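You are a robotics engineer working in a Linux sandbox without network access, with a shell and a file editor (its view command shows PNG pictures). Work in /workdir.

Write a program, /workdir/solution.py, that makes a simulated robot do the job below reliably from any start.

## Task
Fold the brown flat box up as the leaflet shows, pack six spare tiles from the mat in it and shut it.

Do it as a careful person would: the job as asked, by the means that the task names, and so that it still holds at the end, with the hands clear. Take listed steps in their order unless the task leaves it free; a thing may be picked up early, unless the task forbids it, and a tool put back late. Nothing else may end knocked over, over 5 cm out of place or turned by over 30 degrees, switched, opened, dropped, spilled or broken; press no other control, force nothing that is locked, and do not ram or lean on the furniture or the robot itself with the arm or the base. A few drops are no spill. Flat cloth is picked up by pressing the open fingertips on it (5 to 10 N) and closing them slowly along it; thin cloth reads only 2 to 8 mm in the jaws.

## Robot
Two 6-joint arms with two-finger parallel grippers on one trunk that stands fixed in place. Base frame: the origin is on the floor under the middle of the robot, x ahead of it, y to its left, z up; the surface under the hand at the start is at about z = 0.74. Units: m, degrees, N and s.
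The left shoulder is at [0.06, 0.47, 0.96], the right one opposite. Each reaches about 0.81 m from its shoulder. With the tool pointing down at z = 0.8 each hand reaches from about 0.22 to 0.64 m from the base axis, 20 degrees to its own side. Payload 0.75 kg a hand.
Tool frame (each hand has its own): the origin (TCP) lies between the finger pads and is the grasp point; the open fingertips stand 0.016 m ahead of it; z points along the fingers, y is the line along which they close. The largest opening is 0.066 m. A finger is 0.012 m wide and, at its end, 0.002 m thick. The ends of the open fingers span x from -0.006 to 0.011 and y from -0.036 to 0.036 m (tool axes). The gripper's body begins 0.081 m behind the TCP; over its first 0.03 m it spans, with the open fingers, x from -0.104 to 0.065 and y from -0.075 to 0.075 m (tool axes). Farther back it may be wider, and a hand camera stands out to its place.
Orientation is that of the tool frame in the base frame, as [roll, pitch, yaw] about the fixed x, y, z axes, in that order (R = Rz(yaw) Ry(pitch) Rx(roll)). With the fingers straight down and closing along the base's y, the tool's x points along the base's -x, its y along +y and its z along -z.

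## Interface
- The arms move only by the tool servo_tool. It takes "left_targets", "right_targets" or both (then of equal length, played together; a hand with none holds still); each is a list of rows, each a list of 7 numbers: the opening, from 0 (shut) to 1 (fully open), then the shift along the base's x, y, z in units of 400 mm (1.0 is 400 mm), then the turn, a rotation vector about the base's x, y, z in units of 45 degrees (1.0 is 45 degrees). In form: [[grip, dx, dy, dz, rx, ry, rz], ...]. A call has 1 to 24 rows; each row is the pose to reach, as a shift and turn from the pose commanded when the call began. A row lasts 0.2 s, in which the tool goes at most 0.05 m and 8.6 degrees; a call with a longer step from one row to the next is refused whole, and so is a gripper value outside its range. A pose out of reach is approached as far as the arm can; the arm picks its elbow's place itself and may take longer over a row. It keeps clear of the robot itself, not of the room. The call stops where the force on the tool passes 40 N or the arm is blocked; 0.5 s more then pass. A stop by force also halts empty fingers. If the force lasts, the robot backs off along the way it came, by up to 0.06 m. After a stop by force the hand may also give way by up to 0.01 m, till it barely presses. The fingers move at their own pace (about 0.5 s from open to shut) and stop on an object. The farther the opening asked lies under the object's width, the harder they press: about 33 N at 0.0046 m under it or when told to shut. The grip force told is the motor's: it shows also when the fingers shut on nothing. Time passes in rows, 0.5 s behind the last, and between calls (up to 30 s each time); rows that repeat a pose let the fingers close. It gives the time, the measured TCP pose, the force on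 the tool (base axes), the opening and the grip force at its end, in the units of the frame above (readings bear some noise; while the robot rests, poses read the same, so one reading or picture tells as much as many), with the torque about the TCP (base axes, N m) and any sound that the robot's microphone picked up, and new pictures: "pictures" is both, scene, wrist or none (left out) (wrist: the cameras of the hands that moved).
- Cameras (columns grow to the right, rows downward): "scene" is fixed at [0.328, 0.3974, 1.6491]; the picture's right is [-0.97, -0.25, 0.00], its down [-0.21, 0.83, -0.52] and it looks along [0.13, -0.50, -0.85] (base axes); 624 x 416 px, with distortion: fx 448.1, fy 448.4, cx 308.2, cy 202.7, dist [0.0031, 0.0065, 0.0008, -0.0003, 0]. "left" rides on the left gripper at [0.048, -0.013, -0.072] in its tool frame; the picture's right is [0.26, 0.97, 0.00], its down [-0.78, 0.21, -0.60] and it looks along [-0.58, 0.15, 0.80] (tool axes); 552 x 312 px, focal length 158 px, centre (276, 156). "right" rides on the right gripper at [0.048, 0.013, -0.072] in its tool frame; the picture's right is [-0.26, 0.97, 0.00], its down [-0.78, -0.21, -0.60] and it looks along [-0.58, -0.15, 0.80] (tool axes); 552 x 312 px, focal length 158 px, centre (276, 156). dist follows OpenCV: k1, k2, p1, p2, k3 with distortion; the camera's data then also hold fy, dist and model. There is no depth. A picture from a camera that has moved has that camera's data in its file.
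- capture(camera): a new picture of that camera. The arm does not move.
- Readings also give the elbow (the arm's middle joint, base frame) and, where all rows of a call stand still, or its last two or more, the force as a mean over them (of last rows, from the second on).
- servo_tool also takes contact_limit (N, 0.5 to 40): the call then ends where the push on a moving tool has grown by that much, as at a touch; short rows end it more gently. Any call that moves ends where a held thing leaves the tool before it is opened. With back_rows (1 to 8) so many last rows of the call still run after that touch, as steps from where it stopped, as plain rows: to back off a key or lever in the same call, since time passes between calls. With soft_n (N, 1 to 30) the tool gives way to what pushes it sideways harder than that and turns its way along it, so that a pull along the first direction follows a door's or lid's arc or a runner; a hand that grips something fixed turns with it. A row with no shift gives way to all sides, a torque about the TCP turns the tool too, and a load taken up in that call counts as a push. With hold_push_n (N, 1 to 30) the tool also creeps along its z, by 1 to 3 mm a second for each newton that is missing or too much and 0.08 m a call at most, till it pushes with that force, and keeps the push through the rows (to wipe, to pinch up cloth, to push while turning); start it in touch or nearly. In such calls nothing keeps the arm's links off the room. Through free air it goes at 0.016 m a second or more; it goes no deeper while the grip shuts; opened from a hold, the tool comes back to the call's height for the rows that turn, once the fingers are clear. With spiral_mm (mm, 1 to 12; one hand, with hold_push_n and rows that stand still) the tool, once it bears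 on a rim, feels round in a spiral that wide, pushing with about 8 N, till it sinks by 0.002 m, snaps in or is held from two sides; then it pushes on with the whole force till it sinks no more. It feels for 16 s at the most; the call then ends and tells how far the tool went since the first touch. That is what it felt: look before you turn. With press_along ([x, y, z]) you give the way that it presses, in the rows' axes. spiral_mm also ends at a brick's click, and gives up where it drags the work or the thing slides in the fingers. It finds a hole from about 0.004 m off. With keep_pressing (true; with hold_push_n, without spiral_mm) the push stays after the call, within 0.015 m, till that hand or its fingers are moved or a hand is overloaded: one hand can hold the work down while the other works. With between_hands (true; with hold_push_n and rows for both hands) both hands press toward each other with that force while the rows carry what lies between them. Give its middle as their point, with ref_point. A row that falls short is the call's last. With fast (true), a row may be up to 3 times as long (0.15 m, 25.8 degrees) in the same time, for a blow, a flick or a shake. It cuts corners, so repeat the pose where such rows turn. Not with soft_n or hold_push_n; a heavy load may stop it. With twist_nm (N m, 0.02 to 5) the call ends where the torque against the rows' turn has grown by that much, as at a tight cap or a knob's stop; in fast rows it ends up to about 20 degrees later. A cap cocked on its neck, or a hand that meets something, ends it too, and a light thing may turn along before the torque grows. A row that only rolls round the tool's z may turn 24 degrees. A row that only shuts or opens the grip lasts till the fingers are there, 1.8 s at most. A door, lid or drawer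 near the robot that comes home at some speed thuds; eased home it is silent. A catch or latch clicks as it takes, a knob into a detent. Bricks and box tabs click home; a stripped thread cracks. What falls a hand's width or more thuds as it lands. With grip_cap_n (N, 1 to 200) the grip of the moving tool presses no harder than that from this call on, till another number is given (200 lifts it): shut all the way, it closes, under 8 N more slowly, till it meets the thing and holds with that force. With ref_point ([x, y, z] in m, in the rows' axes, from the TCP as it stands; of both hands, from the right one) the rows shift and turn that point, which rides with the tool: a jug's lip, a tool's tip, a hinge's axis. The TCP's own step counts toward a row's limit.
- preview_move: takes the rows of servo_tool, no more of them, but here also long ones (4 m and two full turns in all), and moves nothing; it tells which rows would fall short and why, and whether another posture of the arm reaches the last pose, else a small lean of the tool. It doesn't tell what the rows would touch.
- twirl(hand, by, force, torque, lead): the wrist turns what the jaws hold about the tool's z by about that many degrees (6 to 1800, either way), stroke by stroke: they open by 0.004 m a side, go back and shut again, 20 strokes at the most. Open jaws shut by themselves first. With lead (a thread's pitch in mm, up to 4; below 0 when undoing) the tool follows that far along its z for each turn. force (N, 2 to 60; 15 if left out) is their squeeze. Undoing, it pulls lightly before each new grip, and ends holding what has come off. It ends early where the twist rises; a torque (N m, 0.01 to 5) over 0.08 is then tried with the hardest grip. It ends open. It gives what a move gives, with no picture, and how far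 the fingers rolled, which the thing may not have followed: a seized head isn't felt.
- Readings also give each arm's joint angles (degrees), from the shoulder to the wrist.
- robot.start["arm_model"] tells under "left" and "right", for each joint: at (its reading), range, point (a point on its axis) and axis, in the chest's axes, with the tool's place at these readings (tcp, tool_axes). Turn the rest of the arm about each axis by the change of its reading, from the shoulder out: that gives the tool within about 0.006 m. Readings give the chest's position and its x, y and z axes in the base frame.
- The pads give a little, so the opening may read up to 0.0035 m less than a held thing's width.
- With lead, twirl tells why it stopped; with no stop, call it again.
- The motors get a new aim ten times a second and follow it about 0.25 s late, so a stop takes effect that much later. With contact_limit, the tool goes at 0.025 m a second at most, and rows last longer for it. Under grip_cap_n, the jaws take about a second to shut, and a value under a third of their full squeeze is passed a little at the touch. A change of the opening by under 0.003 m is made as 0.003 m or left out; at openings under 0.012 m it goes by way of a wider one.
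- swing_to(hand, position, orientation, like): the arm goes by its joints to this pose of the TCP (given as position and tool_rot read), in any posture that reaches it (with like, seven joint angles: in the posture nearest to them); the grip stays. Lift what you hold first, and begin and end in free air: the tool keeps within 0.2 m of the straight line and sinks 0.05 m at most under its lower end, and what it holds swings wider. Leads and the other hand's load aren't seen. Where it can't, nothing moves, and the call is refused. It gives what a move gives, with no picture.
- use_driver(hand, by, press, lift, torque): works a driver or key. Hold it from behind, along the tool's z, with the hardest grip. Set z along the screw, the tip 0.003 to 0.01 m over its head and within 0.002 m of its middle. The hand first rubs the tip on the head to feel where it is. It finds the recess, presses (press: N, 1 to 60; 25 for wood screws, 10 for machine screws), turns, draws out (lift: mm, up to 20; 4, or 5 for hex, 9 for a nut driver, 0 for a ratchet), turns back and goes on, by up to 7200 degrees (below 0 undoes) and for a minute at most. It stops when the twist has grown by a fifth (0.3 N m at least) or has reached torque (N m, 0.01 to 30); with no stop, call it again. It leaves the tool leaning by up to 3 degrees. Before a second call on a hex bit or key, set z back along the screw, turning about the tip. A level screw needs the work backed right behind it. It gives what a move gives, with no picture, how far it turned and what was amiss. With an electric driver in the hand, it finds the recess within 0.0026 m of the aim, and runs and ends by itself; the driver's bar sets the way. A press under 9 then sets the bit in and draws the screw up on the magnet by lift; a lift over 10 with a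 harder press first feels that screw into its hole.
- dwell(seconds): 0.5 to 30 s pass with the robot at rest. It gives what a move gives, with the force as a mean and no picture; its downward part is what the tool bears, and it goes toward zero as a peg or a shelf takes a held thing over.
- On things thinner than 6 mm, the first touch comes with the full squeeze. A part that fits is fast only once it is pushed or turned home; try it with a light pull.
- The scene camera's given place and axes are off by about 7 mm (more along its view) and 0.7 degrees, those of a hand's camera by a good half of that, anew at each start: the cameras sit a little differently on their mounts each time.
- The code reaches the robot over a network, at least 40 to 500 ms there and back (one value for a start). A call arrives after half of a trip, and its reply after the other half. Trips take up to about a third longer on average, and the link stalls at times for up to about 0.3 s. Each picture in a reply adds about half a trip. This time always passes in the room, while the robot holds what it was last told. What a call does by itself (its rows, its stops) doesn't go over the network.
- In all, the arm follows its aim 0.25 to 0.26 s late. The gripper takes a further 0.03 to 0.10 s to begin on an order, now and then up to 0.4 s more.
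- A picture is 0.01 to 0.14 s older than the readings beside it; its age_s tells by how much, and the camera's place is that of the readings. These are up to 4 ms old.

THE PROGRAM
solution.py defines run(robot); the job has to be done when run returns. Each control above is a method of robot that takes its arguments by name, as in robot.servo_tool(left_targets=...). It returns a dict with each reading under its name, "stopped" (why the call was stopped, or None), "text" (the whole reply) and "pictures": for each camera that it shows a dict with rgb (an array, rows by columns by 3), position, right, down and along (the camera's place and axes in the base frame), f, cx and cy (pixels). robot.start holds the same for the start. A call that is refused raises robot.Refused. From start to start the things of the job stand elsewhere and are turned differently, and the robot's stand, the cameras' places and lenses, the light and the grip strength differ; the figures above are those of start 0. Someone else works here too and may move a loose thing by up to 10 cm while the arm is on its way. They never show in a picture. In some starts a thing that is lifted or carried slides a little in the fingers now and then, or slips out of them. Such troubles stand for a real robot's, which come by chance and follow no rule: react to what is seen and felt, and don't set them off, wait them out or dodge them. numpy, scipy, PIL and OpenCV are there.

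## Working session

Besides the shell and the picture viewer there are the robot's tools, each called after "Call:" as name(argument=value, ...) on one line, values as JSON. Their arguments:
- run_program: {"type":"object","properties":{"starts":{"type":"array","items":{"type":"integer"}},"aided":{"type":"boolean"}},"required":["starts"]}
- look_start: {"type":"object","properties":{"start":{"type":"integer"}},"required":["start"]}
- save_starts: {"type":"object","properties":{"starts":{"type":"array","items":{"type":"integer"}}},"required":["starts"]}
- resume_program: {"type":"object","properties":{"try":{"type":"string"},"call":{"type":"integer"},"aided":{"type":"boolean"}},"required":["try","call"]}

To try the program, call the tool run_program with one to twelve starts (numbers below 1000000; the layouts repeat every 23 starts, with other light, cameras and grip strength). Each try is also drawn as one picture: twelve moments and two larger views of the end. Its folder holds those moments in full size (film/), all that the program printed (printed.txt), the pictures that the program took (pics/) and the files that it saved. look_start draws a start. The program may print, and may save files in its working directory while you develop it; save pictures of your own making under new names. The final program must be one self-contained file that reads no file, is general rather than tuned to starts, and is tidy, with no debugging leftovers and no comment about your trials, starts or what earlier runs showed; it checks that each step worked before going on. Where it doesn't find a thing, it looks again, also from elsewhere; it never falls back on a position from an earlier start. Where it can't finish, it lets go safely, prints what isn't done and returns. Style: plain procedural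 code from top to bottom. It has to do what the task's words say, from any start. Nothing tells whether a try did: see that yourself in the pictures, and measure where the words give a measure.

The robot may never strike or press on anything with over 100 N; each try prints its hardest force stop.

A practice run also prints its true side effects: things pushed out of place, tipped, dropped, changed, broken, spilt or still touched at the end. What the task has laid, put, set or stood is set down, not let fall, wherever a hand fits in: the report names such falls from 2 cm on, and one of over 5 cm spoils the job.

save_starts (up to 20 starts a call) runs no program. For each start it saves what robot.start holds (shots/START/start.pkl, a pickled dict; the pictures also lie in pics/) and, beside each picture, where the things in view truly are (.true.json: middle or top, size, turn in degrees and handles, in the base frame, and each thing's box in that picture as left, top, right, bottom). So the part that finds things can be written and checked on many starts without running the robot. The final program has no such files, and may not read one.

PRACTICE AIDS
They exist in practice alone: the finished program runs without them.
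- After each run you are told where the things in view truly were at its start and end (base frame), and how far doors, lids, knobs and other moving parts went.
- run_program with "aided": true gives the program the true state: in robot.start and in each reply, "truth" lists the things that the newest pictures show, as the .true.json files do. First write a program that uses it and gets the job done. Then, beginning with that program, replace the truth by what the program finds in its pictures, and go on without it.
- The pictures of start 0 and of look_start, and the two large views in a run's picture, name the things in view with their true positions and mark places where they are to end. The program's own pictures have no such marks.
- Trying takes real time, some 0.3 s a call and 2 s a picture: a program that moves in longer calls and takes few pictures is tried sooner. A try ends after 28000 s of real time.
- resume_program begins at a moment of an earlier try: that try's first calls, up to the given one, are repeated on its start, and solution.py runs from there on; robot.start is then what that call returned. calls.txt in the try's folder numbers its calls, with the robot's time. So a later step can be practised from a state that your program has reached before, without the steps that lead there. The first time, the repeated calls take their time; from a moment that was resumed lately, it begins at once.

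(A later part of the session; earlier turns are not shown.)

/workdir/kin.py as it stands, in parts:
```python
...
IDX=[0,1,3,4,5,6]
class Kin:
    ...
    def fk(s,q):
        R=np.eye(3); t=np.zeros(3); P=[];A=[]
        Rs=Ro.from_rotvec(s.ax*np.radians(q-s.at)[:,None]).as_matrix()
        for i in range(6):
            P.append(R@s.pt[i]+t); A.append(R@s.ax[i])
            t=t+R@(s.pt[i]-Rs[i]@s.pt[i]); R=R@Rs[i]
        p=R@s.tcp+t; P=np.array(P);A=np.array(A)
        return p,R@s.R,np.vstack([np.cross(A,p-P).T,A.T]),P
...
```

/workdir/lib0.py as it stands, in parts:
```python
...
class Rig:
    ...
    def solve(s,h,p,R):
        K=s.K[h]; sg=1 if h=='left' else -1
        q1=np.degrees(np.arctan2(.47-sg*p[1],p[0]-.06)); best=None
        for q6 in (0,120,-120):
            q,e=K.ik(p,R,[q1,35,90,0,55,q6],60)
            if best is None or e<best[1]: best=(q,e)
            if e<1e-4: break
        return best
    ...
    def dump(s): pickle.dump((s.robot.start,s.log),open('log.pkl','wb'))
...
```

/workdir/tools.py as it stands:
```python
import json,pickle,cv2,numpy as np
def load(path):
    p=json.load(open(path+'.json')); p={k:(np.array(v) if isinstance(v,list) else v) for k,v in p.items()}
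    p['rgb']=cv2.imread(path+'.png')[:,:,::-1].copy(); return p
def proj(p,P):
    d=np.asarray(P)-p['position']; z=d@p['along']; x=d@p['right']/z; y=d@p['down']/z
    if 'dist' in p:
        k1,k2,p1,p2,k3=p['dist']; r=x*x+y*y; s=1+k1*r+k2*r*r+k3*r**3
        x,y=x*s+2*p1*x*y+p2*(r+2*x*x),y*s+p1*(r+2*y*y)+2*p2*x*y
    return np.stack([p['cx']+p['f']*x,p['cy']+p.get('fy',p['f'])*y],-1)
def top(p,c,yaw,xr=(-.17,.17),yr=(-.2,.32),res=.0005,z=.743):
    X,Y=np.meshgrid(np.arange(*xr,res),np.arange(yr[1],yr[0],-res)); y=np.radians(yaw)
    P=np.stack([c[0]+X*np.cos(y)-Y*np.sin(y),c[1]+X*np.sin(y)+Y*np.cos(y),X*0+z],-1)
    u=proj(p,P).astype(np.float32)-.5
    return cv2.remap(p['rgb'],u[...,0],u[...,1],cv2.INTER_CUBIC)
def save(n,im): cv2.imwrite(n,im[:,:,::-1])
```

```bash
cd /workdir
cat > vis.py <<'E'
import cv2
import numpy as np
from scipy.ndimage import gaussian_filter1d
from scipy.spatial.transform import Rotation

MM = 0.001
THICK = 3.0


def turn(vector):
    return Rotation.from_rotvec(np.radians(vector)).as_matrix()


def frame(place=(0, 0, 0), axes=None):
    T = np.eye(4)
    T[:3, 3] = place
    if axes is not None:
        T[:3, :3] = axes
    return T


def apply(T, points):
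    return np.asarray(points) @ T[:3, :3].T + T[:3, 3]


def mirrored(half):
    return half + [(-x, y) for x, y in half[::-1]]


# name: parent, hinge point, hinge axis, outline (mm, on the flat blank)
PANELS = {
    'base': (None, None, None, mirrored([(101.5, -74), (101.5, 74)])),
    'front': ('base', (0, -74), (-1, 0), mirrored([(101.5, -117.2), (101.5, -74)])),
    'rim': ('front', (0, -117.2), (-1, 0), mirrored([(97.5, -124), (97.5, -117.2)])),
    'inner': ('rim', (0, -124), (-1, 0), mirrored([(97.5, -166), (97.5, -124)])),
    'back': ('base', (0, 74), (1, 0), mirrored([(101.5, 74), (101.5, 117.3)])),
    'lid': ('back', (0, 117.3), (1, 0), mirrored([(97.5, 117.3), (97.5, 256)])),
    'tuck': ('lid', (0, 256), (1, 0), mirrored([(94, 256), (83, 292)])),
}
for _s, _n in ((1, 'R'), (-1, 'L')):
    for _k, _p, _at, _ax, _o in (
            ('side', 'base', (101.5, 0), (0, -_s), [(101.5, -70.7), (145, -70.7), (145, 70.7), (101.5, 70.7)]),
            ('fear', 'side' + _n, (124, -70.7), (-1, 0), [(104, -126), (136, -126), (144, -106), (144, -70.7), (104, -70.7)]),
            ('bear', 'side' + _n, (124, 70.7), (1, 0), [(104, 70.7), (144, 70.7), (144, 101), (136, 121), (104, 121)]),
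            ('wing', 'lid', (97.5, 186), (0, -_s), [(97.5, 123), (112, 134), (124, 149), (133, 166), (133, 238), (97.5, 252)])):
        PANELS[_k + _n] = (_p, (_s * _at[0], _at[1]), _ax, [(_s * x, y) for x, y in _o][::_s])
NAMES = list(PANELS)


def panel_frames(angles):
    """Each panel's frame in the box frame (mm; origin on the table under the middle of the base)."""
    out = {}
    for name, (parent, at, axis, _) in PANELS.items():
        if parent is None:
            out[name] = frame((0, 0, THICK / 2))
        else:
            R = turn(np.array([*axis, 0.0]) * angles.get(name, 0.0))
            out[name] = out[parent] @ frame(np.array([*at, 0]) - R @ [*at, 0], R)
    return out


def on_hinge(name, point):
    parent, at, axis, outline = PANELS[name]
    if parent is None:
        return False
    along = np.array(outline) @ axis
    off = (np.array(outline) - at) @ (axis[1], -axis[0])
    span = along[np.abs(off) < 0.1]
    return abs((point - at) @ (axis[1], -axis[0])) < 0.1 and span.min() <= point @ axis <= span.max()


def build_pieces(length=14.0):
    rows = []
    for index, (name, (parent, at, axis, outline)) in enumerate(PANELS.items()):
        corners = np.array(outline, float)
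        for a, b in zip(corners, np.roll(corners, -1, 0)):
            size = np.linalg.norm(b - a)
            count = int(round(size / length))
            for k in range(count):
                middle = a + (b - a) * (k + 0.5) / count
                if any(on_hinge(c, middle) for c in PANELS if PANELS[c][0] == name):
                    continue
                way = (b - a) / size
                rows.append([index, on_hinge(name, middle), *middle, *way, 0.4 * size / count])
    return np.array(rows)


PIECES = build_pieces()


def project(picture, local):
    """Pixels of points given in the camera's frame."""
    depth = np.maximum(local[..., 2], 1e-3)
    x, y = local[..., 0] / depth, local[..., 1] / depth
    if picture.get('dist') is not None:
        k1, k2, p1, p2, k3 = picture['dist']
        r = np.minimum(x * x + y * y, 2.0)
        s = 1 + k1 * r + k2 * r * r + k3 * r ** 3
        x, y = x * s + 2 * p1 * x * y + p2 * (r + 2 * x * x), y * s + p1 * (r + 2 * y * y) + 2 * p2 * x * y
    return np.stack([picture['cx'] + picture['f'] * x, picture['cy'] + picture.get('fy', picture['f']) * y], -1) - 0.5


def camera_frame(picture):
    axes = Rotation.from_matrix(np.c_[picture['right'], picture['down'], picture['along']]).as_matrix()
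    return frame(np.array(picture['position']) / MM, axes)


def prepare(picture):
    """Log colours, and where the picture shows something other than the black robot."""
    rgb = picture['rgb'].astype(np.float32)
    grey = rgb.mean(2)
    dark = ((rgb[..., 0] < 0.42 * np.percentile(rgb[..., 0], 85)) | (rgb[..., 0] < 1.04 * rgb[..., 2]) & (grey < 0.6 * np.percentile(grey, 85))).astype(np.uint8)
    dark = cv2.dilate(cv2.morphologyEx(dark, cv2.MORPH_OPEN, np.ones((9, 9), np.uint8)), np.ones((7, 7), np.uint8))
    return np.dstack([np.log(rgb + 10), 1.0 - dark]).astype(np.float32)


def hidden(points, eye, frames):
    """Which points (box frame) lie behind a panel as seen from the eye."""
    out = np.zeros(len(points), bool)
    for name, T in frames.items():
        back = np.linalg.inv(T)
        p, e = apply(back, points), apply(back, eye)
        crossing = (p[:, 2] * e[2] < 0) & (np.abs(p[:, 2]) > 2.2)
        hit = p[:, :2] + (e[:2] - p[:, :2]) * (p[:, 2] / np.where(crossing, p[:, 2] - e[2], 1))[:, None]
        corners = np.array(PANELS[name][3], float)
        ways = np.roll(corners, -1, 0) - corners
        ways /= np.linalg.norm(ways, axis=1)[:, None]
        inside = ways[:, 0] * (hit[:, None, 1] - corners[:, 1]) - ways[:, 1] * (hit[:, None, 0] - corners[:, 0])
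        out |= crossing & (inside > -2).all(1)
    return out


def line_evidence(picture, image, view, angles, reach):
    """For each visible piece of a crease or edge: how much the picture looks like it, at offsets across it."""
    frames = panel_frames(angles)
    eye = np.linalg.inv(view)[:3, 3]
    index = PIECES[:, 0].astype(int)
    T = np.array([frames[n] for n in NAMES])[index]
    crease = PIECES[:, 1] > 0
    zeros = np.zeros(len(PIECES))
    flat = np.c_[PIECES[:, 2:4], zeros]
    middle = np.einsum('nij,nj->ni', T[:, :3, :3], flat) + T[:, :3, 3]
    way = np.einsum('nij,nj->ni', T[:, :3, :2], PIECES[:, 4:6])
    up = T[:, :3, 2]
    outward = np.cross(way, up)
    sight = eye - middle
    distance = np.linalg.norm(sight, axis=1)
    sight /= distance[:, None]
    facing = np.sign((sight * up).sum(1))
    pixels = lambda p: project(picture, apply(view, p))
    centre = pixels(middle)
    along = pixels(middle + way) - centre
    across = along[:, ::-1] * (1, -1) / np.maximum(np.linalg.norm(along, axis=1), 1e-9)[:, None]
    spread = ((pixels(middle + outward) - centre) * across).sum(1)
    across *= np.where(spread < 0, -1, 1)[:, None]
    spread = np.abs(spread)
    rim = np.abs(((pixels(middle + up) - centre) * across).sum(1)) * THICK * ((sight * outward).sum(1) > 0)
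    band = ~crease & (rim > 0.8)
    flat[:, 2] = np.where(band, 0, facing * THICK / 2)
    middle = middle + up * flat[:, 2:]
    centre = pixels(middle)
    depth = apply(view, middle)[:, 2]
    height, width = image.shape[:2]
    keep = ((depth > 15) & (centre[:, 0] > 3) & (centre[:, 0] < width - 4) & (centre[:, 1] > 3) & (centre[:, 1] < height - 4)
            & ~hidden(middle, eye, frames) & (band | (spread > 0.25)))
    step = np.maximum(0.5, 0.5 * picture['f'] / np.maximum(depth, 15))
    half = int(reach / 0.5) + 12
    offsets = np.arange(-half, half + 1)
    grid = (centre[keep, None, None] + along[keep, None, None] * (PIECES[keep, 6, None] * np.linspace(-1, 1, 9))[:, None, :, None]
            + across[keep, None, None] * (step[keep, None] * offsets)[:, :, None, None]).astype(np.float32)
    if not keep.any():
        return None
    strips = cv2.remap(image, grid.reshape(len(grid), -1, 2), None, cv2.INTER_LINEAR).reshape(len(grid), -1, 9, 4).mean(2)
    scores = []
    for strip, is_crease, is_band, px, wide, thick in zip(strips, crease[keep], band[keep], step[keep], spread[keep], rim[keep]):
        grey = strip[:, :3].mean(1)
        if is_crease:
            sigma = max(1.9 * wide, 1.0) / px
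            score = gaussian_filter1d(grey, sigma, order=2, truncate=6) * sigma ** 2 / 0.02
        elif is_band:
            sigma = max(0.5 * thick, 0.8) / px
            score = gaussian_filter1d(grey, sigma, order=2, truncate=6) * sigma ** 2 / 0.08
        else:
            sigma = max(0.9 / px, 1.0)
            score = np.linalg.norm(gaussian_filter1d(strip[:, :3], sigma, axis=0, order=1), axis=1) * sigma / 0.08
        seen = cv2.erode(strip[:, 3:], np.ones((2 * int(2 * sigma) + 1, 1), np.uint8))[:, 0] > 0.99
        score = np.maximum(score, 0)
        scores.append(np.where(seen, score / np.sqrt(1 + score ** 2), np.nan))
    return dict(index=index[keep], flat=flat[keep], centre=centre[keep], across=across[keep], step=step[keep],
                score=np.array(scores), offsets=offsets, crease=crease[keep], band=band[keep])


def piece_offsets(picture, view, angles, found):
    frames = panel_frames(angles)
    T = np.array([view @ frames[n] for n in NAMES])[found['index']]
    local = np.einsum('nij,nj->ni', T[:, :3, :3], found['flat']) + T[:, :3, 3]
    return ((project(picture, local) - found['centre']) * found['across']).sum(1) / found['step']


def fit_lines(picture, image, model, covariance, reach=24.0):
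    """The parameters (prior: zero mean, this covariance) at which model(parameters) = (view, angles) suits the picture best."""
    count = len(covariance)
    prior = np.linalg.inv(covariance)
    x = np.zeros(count)
    rng = np.random.default_rng(0)
    for stage, span in enumerate((reach, min(reach, 10.0), 4.0)):
        found = line_evidence(picture, image, *model(x), span)
        if found is None:
            return None
        steps = 0.02 * np.sqrt(np.diag(covariance))
        J = np.array([piece_offsets(picture, *model(x + e), found) / e.sum() for e in np.diag(steps)]).T
        offsets, seen = found['offsets'], ~np.isnan(found['score'])
        score = np.where(seen, found['score'], 0.15)
        rows = np.arange(len(J))
        tries = np.zeros((1, count))
        for blur in ((7, 5, 3, 2), (4, 2.5, 1.5), (1.5, 1))[stage]:
            smooth = gaussian_filter1d(score, blur, axis=1, mode='constant', cval=0.15)
            smooth = smooth - gaussian_filter1d(score, 3 * blur + 4, axis=1, mode='constant', cval=0.15) * 0.7
            local = np.linalg.inv(prior + J.T @ J / len(J) * count / (2.0 * blur) ** 2)
            if stage == 0 and len(tries) == 1:
                tries = rng.multivariate_normal(-x, 1.5 * covariance, 4000)
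            for _ in range(3):
                tries = np.vstack([tries, tries[rng.integers(len(tries), size=1200)]
                                   + rng.multivariate_normal(np.zeros(count), local, 1200) * rng.uniform(0.2, 1, (1200, 1))])
                at = np.clip(np.rint(tries @ J.T).astype(int) - offsets[0], 0, len(offsets) - 1)
                value = smooth[rows, at].sum(1) - 0.12 * np.einsum('ni,ij,nj->n', tries + x, prior, tries + x)
                tries = tries[np.argsort(-value)[:40 if stage == 0 else 12]]
        dx = tries[0]
        if stage == 2:
            for width in (3, 2.5, 2, 2):
                belief = np.where(seen, score, 0) ** 4 * np.exp(-0.5 * ((offsets - (J @ dx)[:, None]) / width) ** 2)
                mass = belief.sum(1)
                peak = (belief * offsets).sum(1) / (mass + 1e-9)
                weight = mass / (mass + 0.15) / 1.5 ** 2
                information = (J.T * weight) @ J
                dx = np.linalg.solve(prior + information, (J.T * weight) @ peak - prior @ x)
        x = x + dx
    at = np.clip(np.rint(J @ dx).astype(int) - offsets[0], 0, len(offsets) - 1)
    usable = seen[rows, at]
    return dict(x=x, information=information, spread=np.linalg.inv(prior + information), used=int(usable.sum()),
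                quality=float(score[rows, at][usable].mean()) if usable.any() else 0.0, found=found, hit=np.where(usable, score[rows, at], np.nan),
                residual=(peak - J @ dx), weight=weight)
E
cat > dbg.py <<'E'
from vis import *
from tools import load,save
def draw(p,view,angles={},sc=1,col=(0,0,255),im=None):
    if im is None: im=cv2.resize(p['rgb'],None,fx=sc,fy=sc,interpolation=cv2.INTER_CUBIC)
    F=panel_frames(angles); eye=np.linalg.inv(view)[:3,3]
    for n,T in F.items():
        c=np.array(PANELS[n][3],float); z=1.5*np.sign(apply(np.linalg.inv(T),eye)[2])
        for a,b in zip(c,np.roll(c,-1,0)):
            P=np.linspace(a,b,max(2,int(np.linalg.norm(b-a)/4))); P=apply(T,np.c_[P,np.full(len(P),z)]); L=apply(view,P)
            for u in project(p,L[(L[:,2]>15)&~hidden(P,eye,F)]):
                if np.abs(u).max()<3000: cv2.circle(im,tuple(np.int32(np.rint((u+.5)*sc-.5))),0 if sc==1 else 1,col,-1)
    return im
def grid(o,n=3,name='v/a.png'):
    o=list(o)
    while len(o)%n: o.append(o[0]*0)
    save(name,np.vstack([np.hstack(o[i:i+n]) for i in range(0,len(o),n)]))
def boxT(c,yaw): return frame([c[0]*1000,c[1]*1000,740],turn([0,0,yaw]))
E
cat > t1.py <<'E'
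from dbg import *
import pickle,time
np.set_printoptions(precision=1,suppress=True,linewidth=200)
st,log=pickle.load(open('runs/005_start0/log.pkl','rb'))
B=boxT((.436,-.271),171); o=[];D=[]
for h,c,r in log:
    if 'right' not in r['pictures']: continue
    p=r['pictures']['right']; C=camera_frame(p); tcp=np.array(r['right_position'])*1000
    def corr(x): R=turn(x[3:]); return frame(tcp+x[:3]-R@tcp,R)
    model=lambda x:(np.linalg.inv(corr(x)@C)@B,{})
    t=time.time(); f=fit_lines(p,prepare(p),model,np.diag([6,6,4,2.5,2.5,2.5])**2)
    print(f['x'],np.sqrt(np.diag(f['spread'])),f['used'],round(f['quality'],2),round(time.time()-t,2))
    o.append(draw(p,model(f['x'])[0])); D.append((r,model(f['x'])[0],f))
grid(o[:9]); pickle.dump(D,open('d5.pkl','wb'))
E
python3 t1.py
```

```text
[-3.3 -2.5  4.2 -1.6 -0.6 -2.9] [0.4 0.3 0.2 0.2 0.2 0.1] 97 0.6 0.18
[ 1.6 -4.3  0.8 -0.9  0.2 -3.2] [0.5 0.3 0.6 0.2 0.2 0.1] 124 0.66 0.12
[-0.1  0.1  2.2 -0.2  2.1 -2.9] [0.5 0.3 0.1 0.1 0.2 0.1] 97 0.6 0.13
[-1.7 -1.5  4.6 -1.2  0.3 -2.9] [0.5 0.3 0.4 0.1 0.2 0.1] 158 0.65 0.16
[-2.  -1.2  2.5 -0.3  2.  -3.1] [0.5 0.2 0.3 0.1 0.3 0.1] 100 0.63 0.14
[-2.4 -1.8  2.5 -0.4  1.3 -2.9] [1.  0.4 0.6 0.2 0.4 0.1] 81 0.65 0.08
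[ 0.1 -5.1  2.8 -0.7  1.7 -2.9] [1.2 1.4 1.6 0.6 0.5 0.3] 68 0.66 0.06
[-4.8 -0.2  1.8  0.4  1.2 -3.1] [1.2 0.5 0.8 0.3 0.3 0.1] 100 0.66 0.12
[-0.4 -0.9  3.  -1.2  0.4 -2.9] [0.7 0.4 0.6 0.2 0.3 0.1] 76 0.71 0.11
[-0.4  0.6  3.9 -0.9  0.9 -2.7] [0.6 0.5 0.6 0.1 0.2 0.1] 106 0.72 0.12
[-1.8 -1.8  0.4  1.3  2.1 -2.4] [1.2 0.6 0.3 0.3 0.3 0.1] 77 0.66 0.12
[-1.6 -0.   1.7  0.2  1.7 -2.5] [0.4 0.2 0.2 0.1 0.1 0.1] 140 0.65 0.14
[-0.8 -1.3  3.5 -1.4  1.  -3. ] [0.4 0.4 0.2 0.2 0.2 0.1] 89 0.68 0.12
[-0.3 -0.6  3.1 -0.8  0.1 -2.9] [0.5 0.4 0.4 0.2 0.2 0.1] 103 0.72 0.11
[-1.2 -5.4  1.2  0.4  1.6 -2.5] [1.2 0.6 0.7 0.3 0.4 0.2] 80 0.65 0.08
[-5.   0.6  1.5  0.1  1.3 -3.1] [0.6 0.6 0.2 0.1 0.2 0.1] 114 0.67 0.1
```

View /workdir/v/a.png

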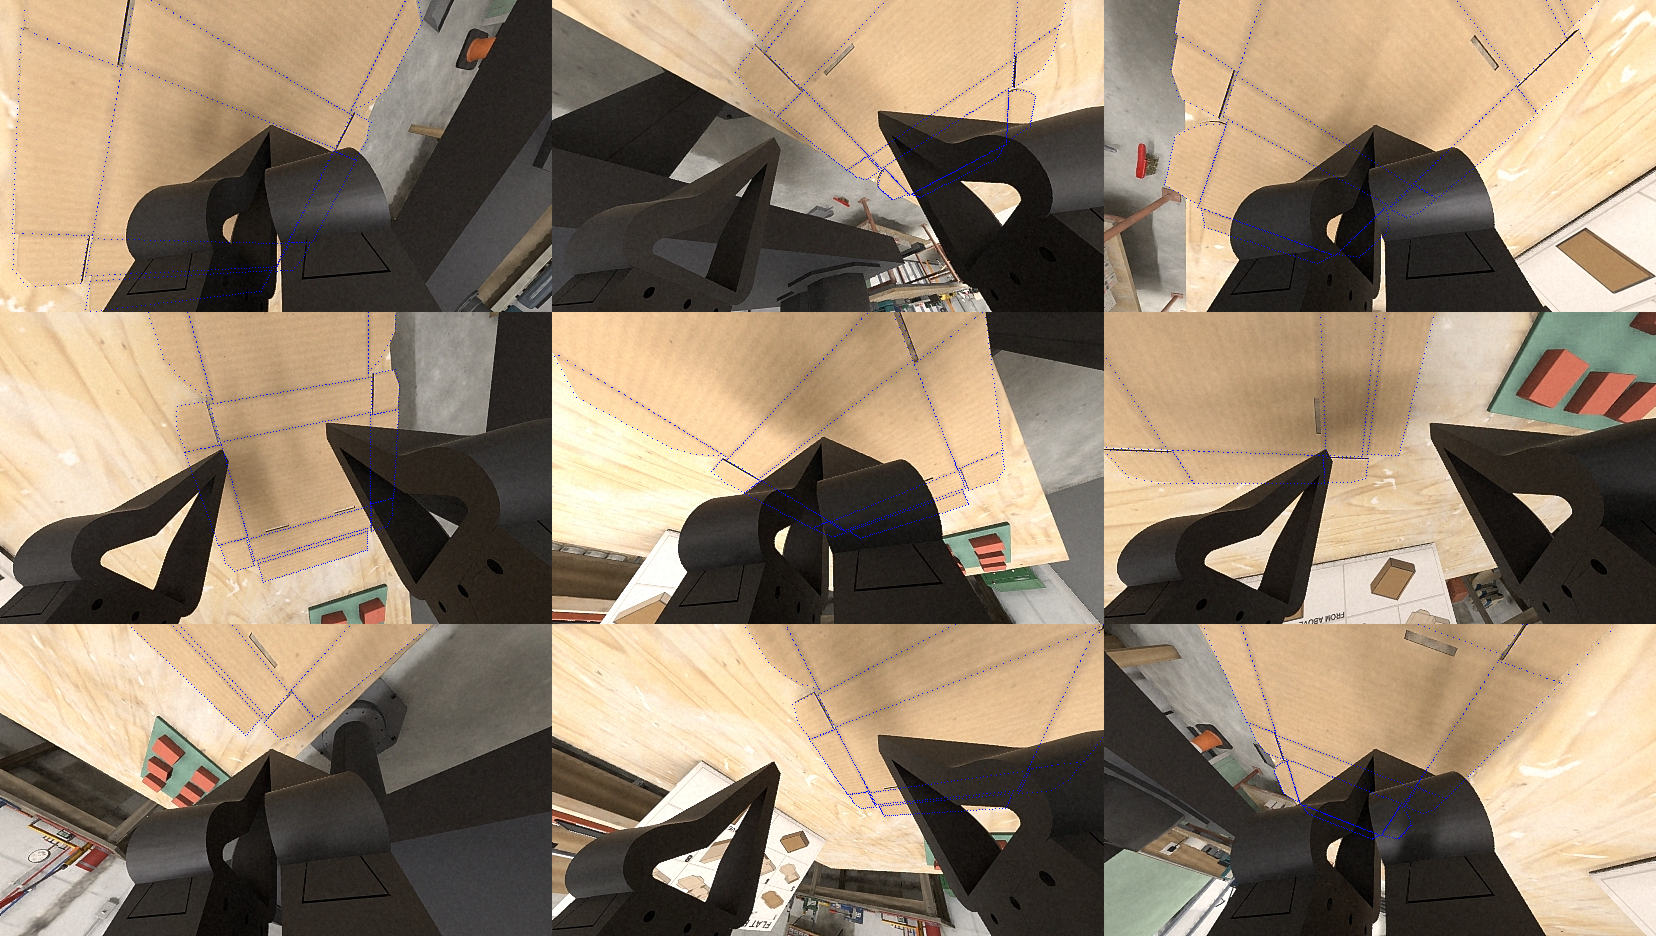

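```bash
cd /workdir; cat > t2.py <<'E'
from dbg import *
from kin import *
import pickle
from scipy.optimize import least_squares
np.set_printoptions(precision=2,suppress=True,linewidth=200)
D=pickle.load(open('d5.pkl','rb'))
X,Y=np.meshgrid(np.arange(-160,160,.25),np.arange(305,-185,-.25)); P=np.dstack([X,Y,X*0+3]); acc=0;W=0
for r,view,f in D:
    p=r['pictures']['right']; im=prepare(p); L=apply(view,P); u=project(p,L).astype(np.float32)
    s=cv2.remap(im,u,None,cv2.INTER_CUBIC); w=(s[...,3]>.99)*(L[...,2]>10)*(100/np.linalg.norm(L,axis=2))**6
    m=cv2.erode((w>0).astype(np.uint8),np.ones((9,9))); w=w*cv2.GaussianBlur(m.astype(np.float32),(0,0),10)**4*m
    acc=acc+s[...,:3]*w[...,None]; W=W+w
M=np.clip(np.exp(acc/(W[...,None]+1e-12))-10,0,255).astype(np.uint8)
for n in PANELS:
    c=np.array(PANELS[n][3],float)
    for a,b in zip(c,np.roll(c,-1,0)):
        for q in np.linspace(a,b,max(2,int(np.linalg.norm(b-a)/5))): cv2.circle(M,(int((q[0]+160)*4),int((305-q[1])*4)),1,(0,0,255),-1)
save('v/a.png',M[:,:])
st=pickle.load(open('shots/0/start.pkl','rb')); K=Kin(st['arm_model']['right']); B=boxT((.436,-.271),171)
def res(z,full=False):
    out=[]
    for r,view,f in D:
        q=np.array(r['right_joint angles'])[IDX]; p=r['pictures']['right']
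        T=frame(np.array(r['right_position'])*1000,Rotation.from_euler('xyz',r['right_tool_rot'],degrees=True).as_matrix())
        mount=np.linalg.inv(T)@camera_frame(p)
        p0,R0,J,Pj=K.fk(q)
        com=[p0+R0@[-.02,0,-.12]]
        g=np.array([np.cross(com[0]-Pj[i],[0,0,-1])@J[3:,i] for i in range(6)]); g/=np.array([1,.4,.3,.1,.1,.02])
        dq=z[:6]+z[15:21]*g+z[21:27]*np.tanh(g*8)
        d=J@np.radians(dq); Tt=frame(T[:3,3]+d[:3]*1000,turn(np.degrees(d[3:]))@T[:3,:3])
        Ct=Tt@mount@frame(z[6:9],turn(z[9:12])); Cm=B@frame([z[12],z[13],0],turn([0,0,z[14]]))@np.linalg.inv(view)
        E=Cm@np.linalg.inv(Ct); e=np.r_[apply(E,T[:3,3])-T[:3,3],np.degrees(Rotation.from_matrix(E[:3,:3]).as_rotvec())]
        out.append(e/[1,1,1,.35,.35,.35] if not full else e)
    return np.array(out) if full else np.r_[np.concatenate(out),z/sig]
for a,b in((1e-3,1e-3),(1,1e-3),(1,1)):
    sig=np.r_[[2]*6,[3]*3,[.5]*3,.5,.5,.4,[a]*6,[b]*6]
    z=least_squares(res,np.zeros(27),x_scale=sig).x; print(z[:6],z[6:12],z[12:15],z[15:21],z[21:]); print('rms',res(z,True).std(0))
print(res(z,True))
E
python3 t2.py
```

```text
[-0.17  0.16 -0.33  0.01  1.25  2.75] [ 1.36  0.48 -2.63  0.02 -0.14  0.1 ] [ 0.32  0.24 -0.04] [-0. -0. -0. -0. -0.  0.] [ 0.  0. -0.  0. -0.  0.]
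rms [1.04 0.96 0.95 0.42 0.33 0.14]
[-0.17  0.33  0.07  0.01  1.23  2.76] [ 1.31  0.61 -2.93  0.04 -0.16  0.08] [ 0.25  0.19 -0.04] [ 0.   -0.1  -0.51 -0.2  -0.02  0.12] [ 0.  0.  0.  0. -0.  0.]
rms [1.07 0.98 0.9  0.41 0.32 0.14]
[-0.17  0.26  0.05  0.    1.23  2.76] [ 1.31  0.61 -2.92  0.04 -0.16  0.08] [ 0.25  0.18 -0.04] [-0.   -0.1  -0.51 -0.24 -0.02 -0.04] [ 0.    0.07  0.01  0.01 -0.    0.05]
rms [1.07 0.98 0.9  0.41 0.32 0.13]
[[-1.7   0.39  0.15 -0.24 -0.56  0.06]
 [ 0.48 -1.7  -1.96 -0.24  0.02  0.01]
 [ 1.26  0.15 -0.33  0.02  0.44 -0.02]
 [ 0.55  0.51  0.41  0.01  0.17  0.12]
 [ 1.76  0.43  0.91 -0.28  0.73 -0.08]
 [-0.06 -0.52 -0.38  0.05 -0.2  -0.08]
 [ 1.38 -1.04  1.86 -0.62  0.1  -0.11]
 [-1.12  1.49  0.75 -0.35 -0.08 -0.29]
 [-0.53 -0.38  0.03  0.03 -0.09  0.  ]
 [-0.68  1.53  0.99  0.01 -0.33  0.1 ]
 [ 1.2   0.12 -0.75  0.52  0.2   0.09]
 [-0.8   0.17 -0.67 -0.22 -0.39 -0.03]
 [ 1.04 -0.28 -0.33 -0.04  0.16 -0.14]
 [-0.38  0.21  0.28  0.09 -0.16  0.18]
 [ 0.39 -1.89 -1.22  1.24 -0.21 -0.02]
 [-1.71  1.4   0.34 -0.42 -0.35 -0.33]]
```

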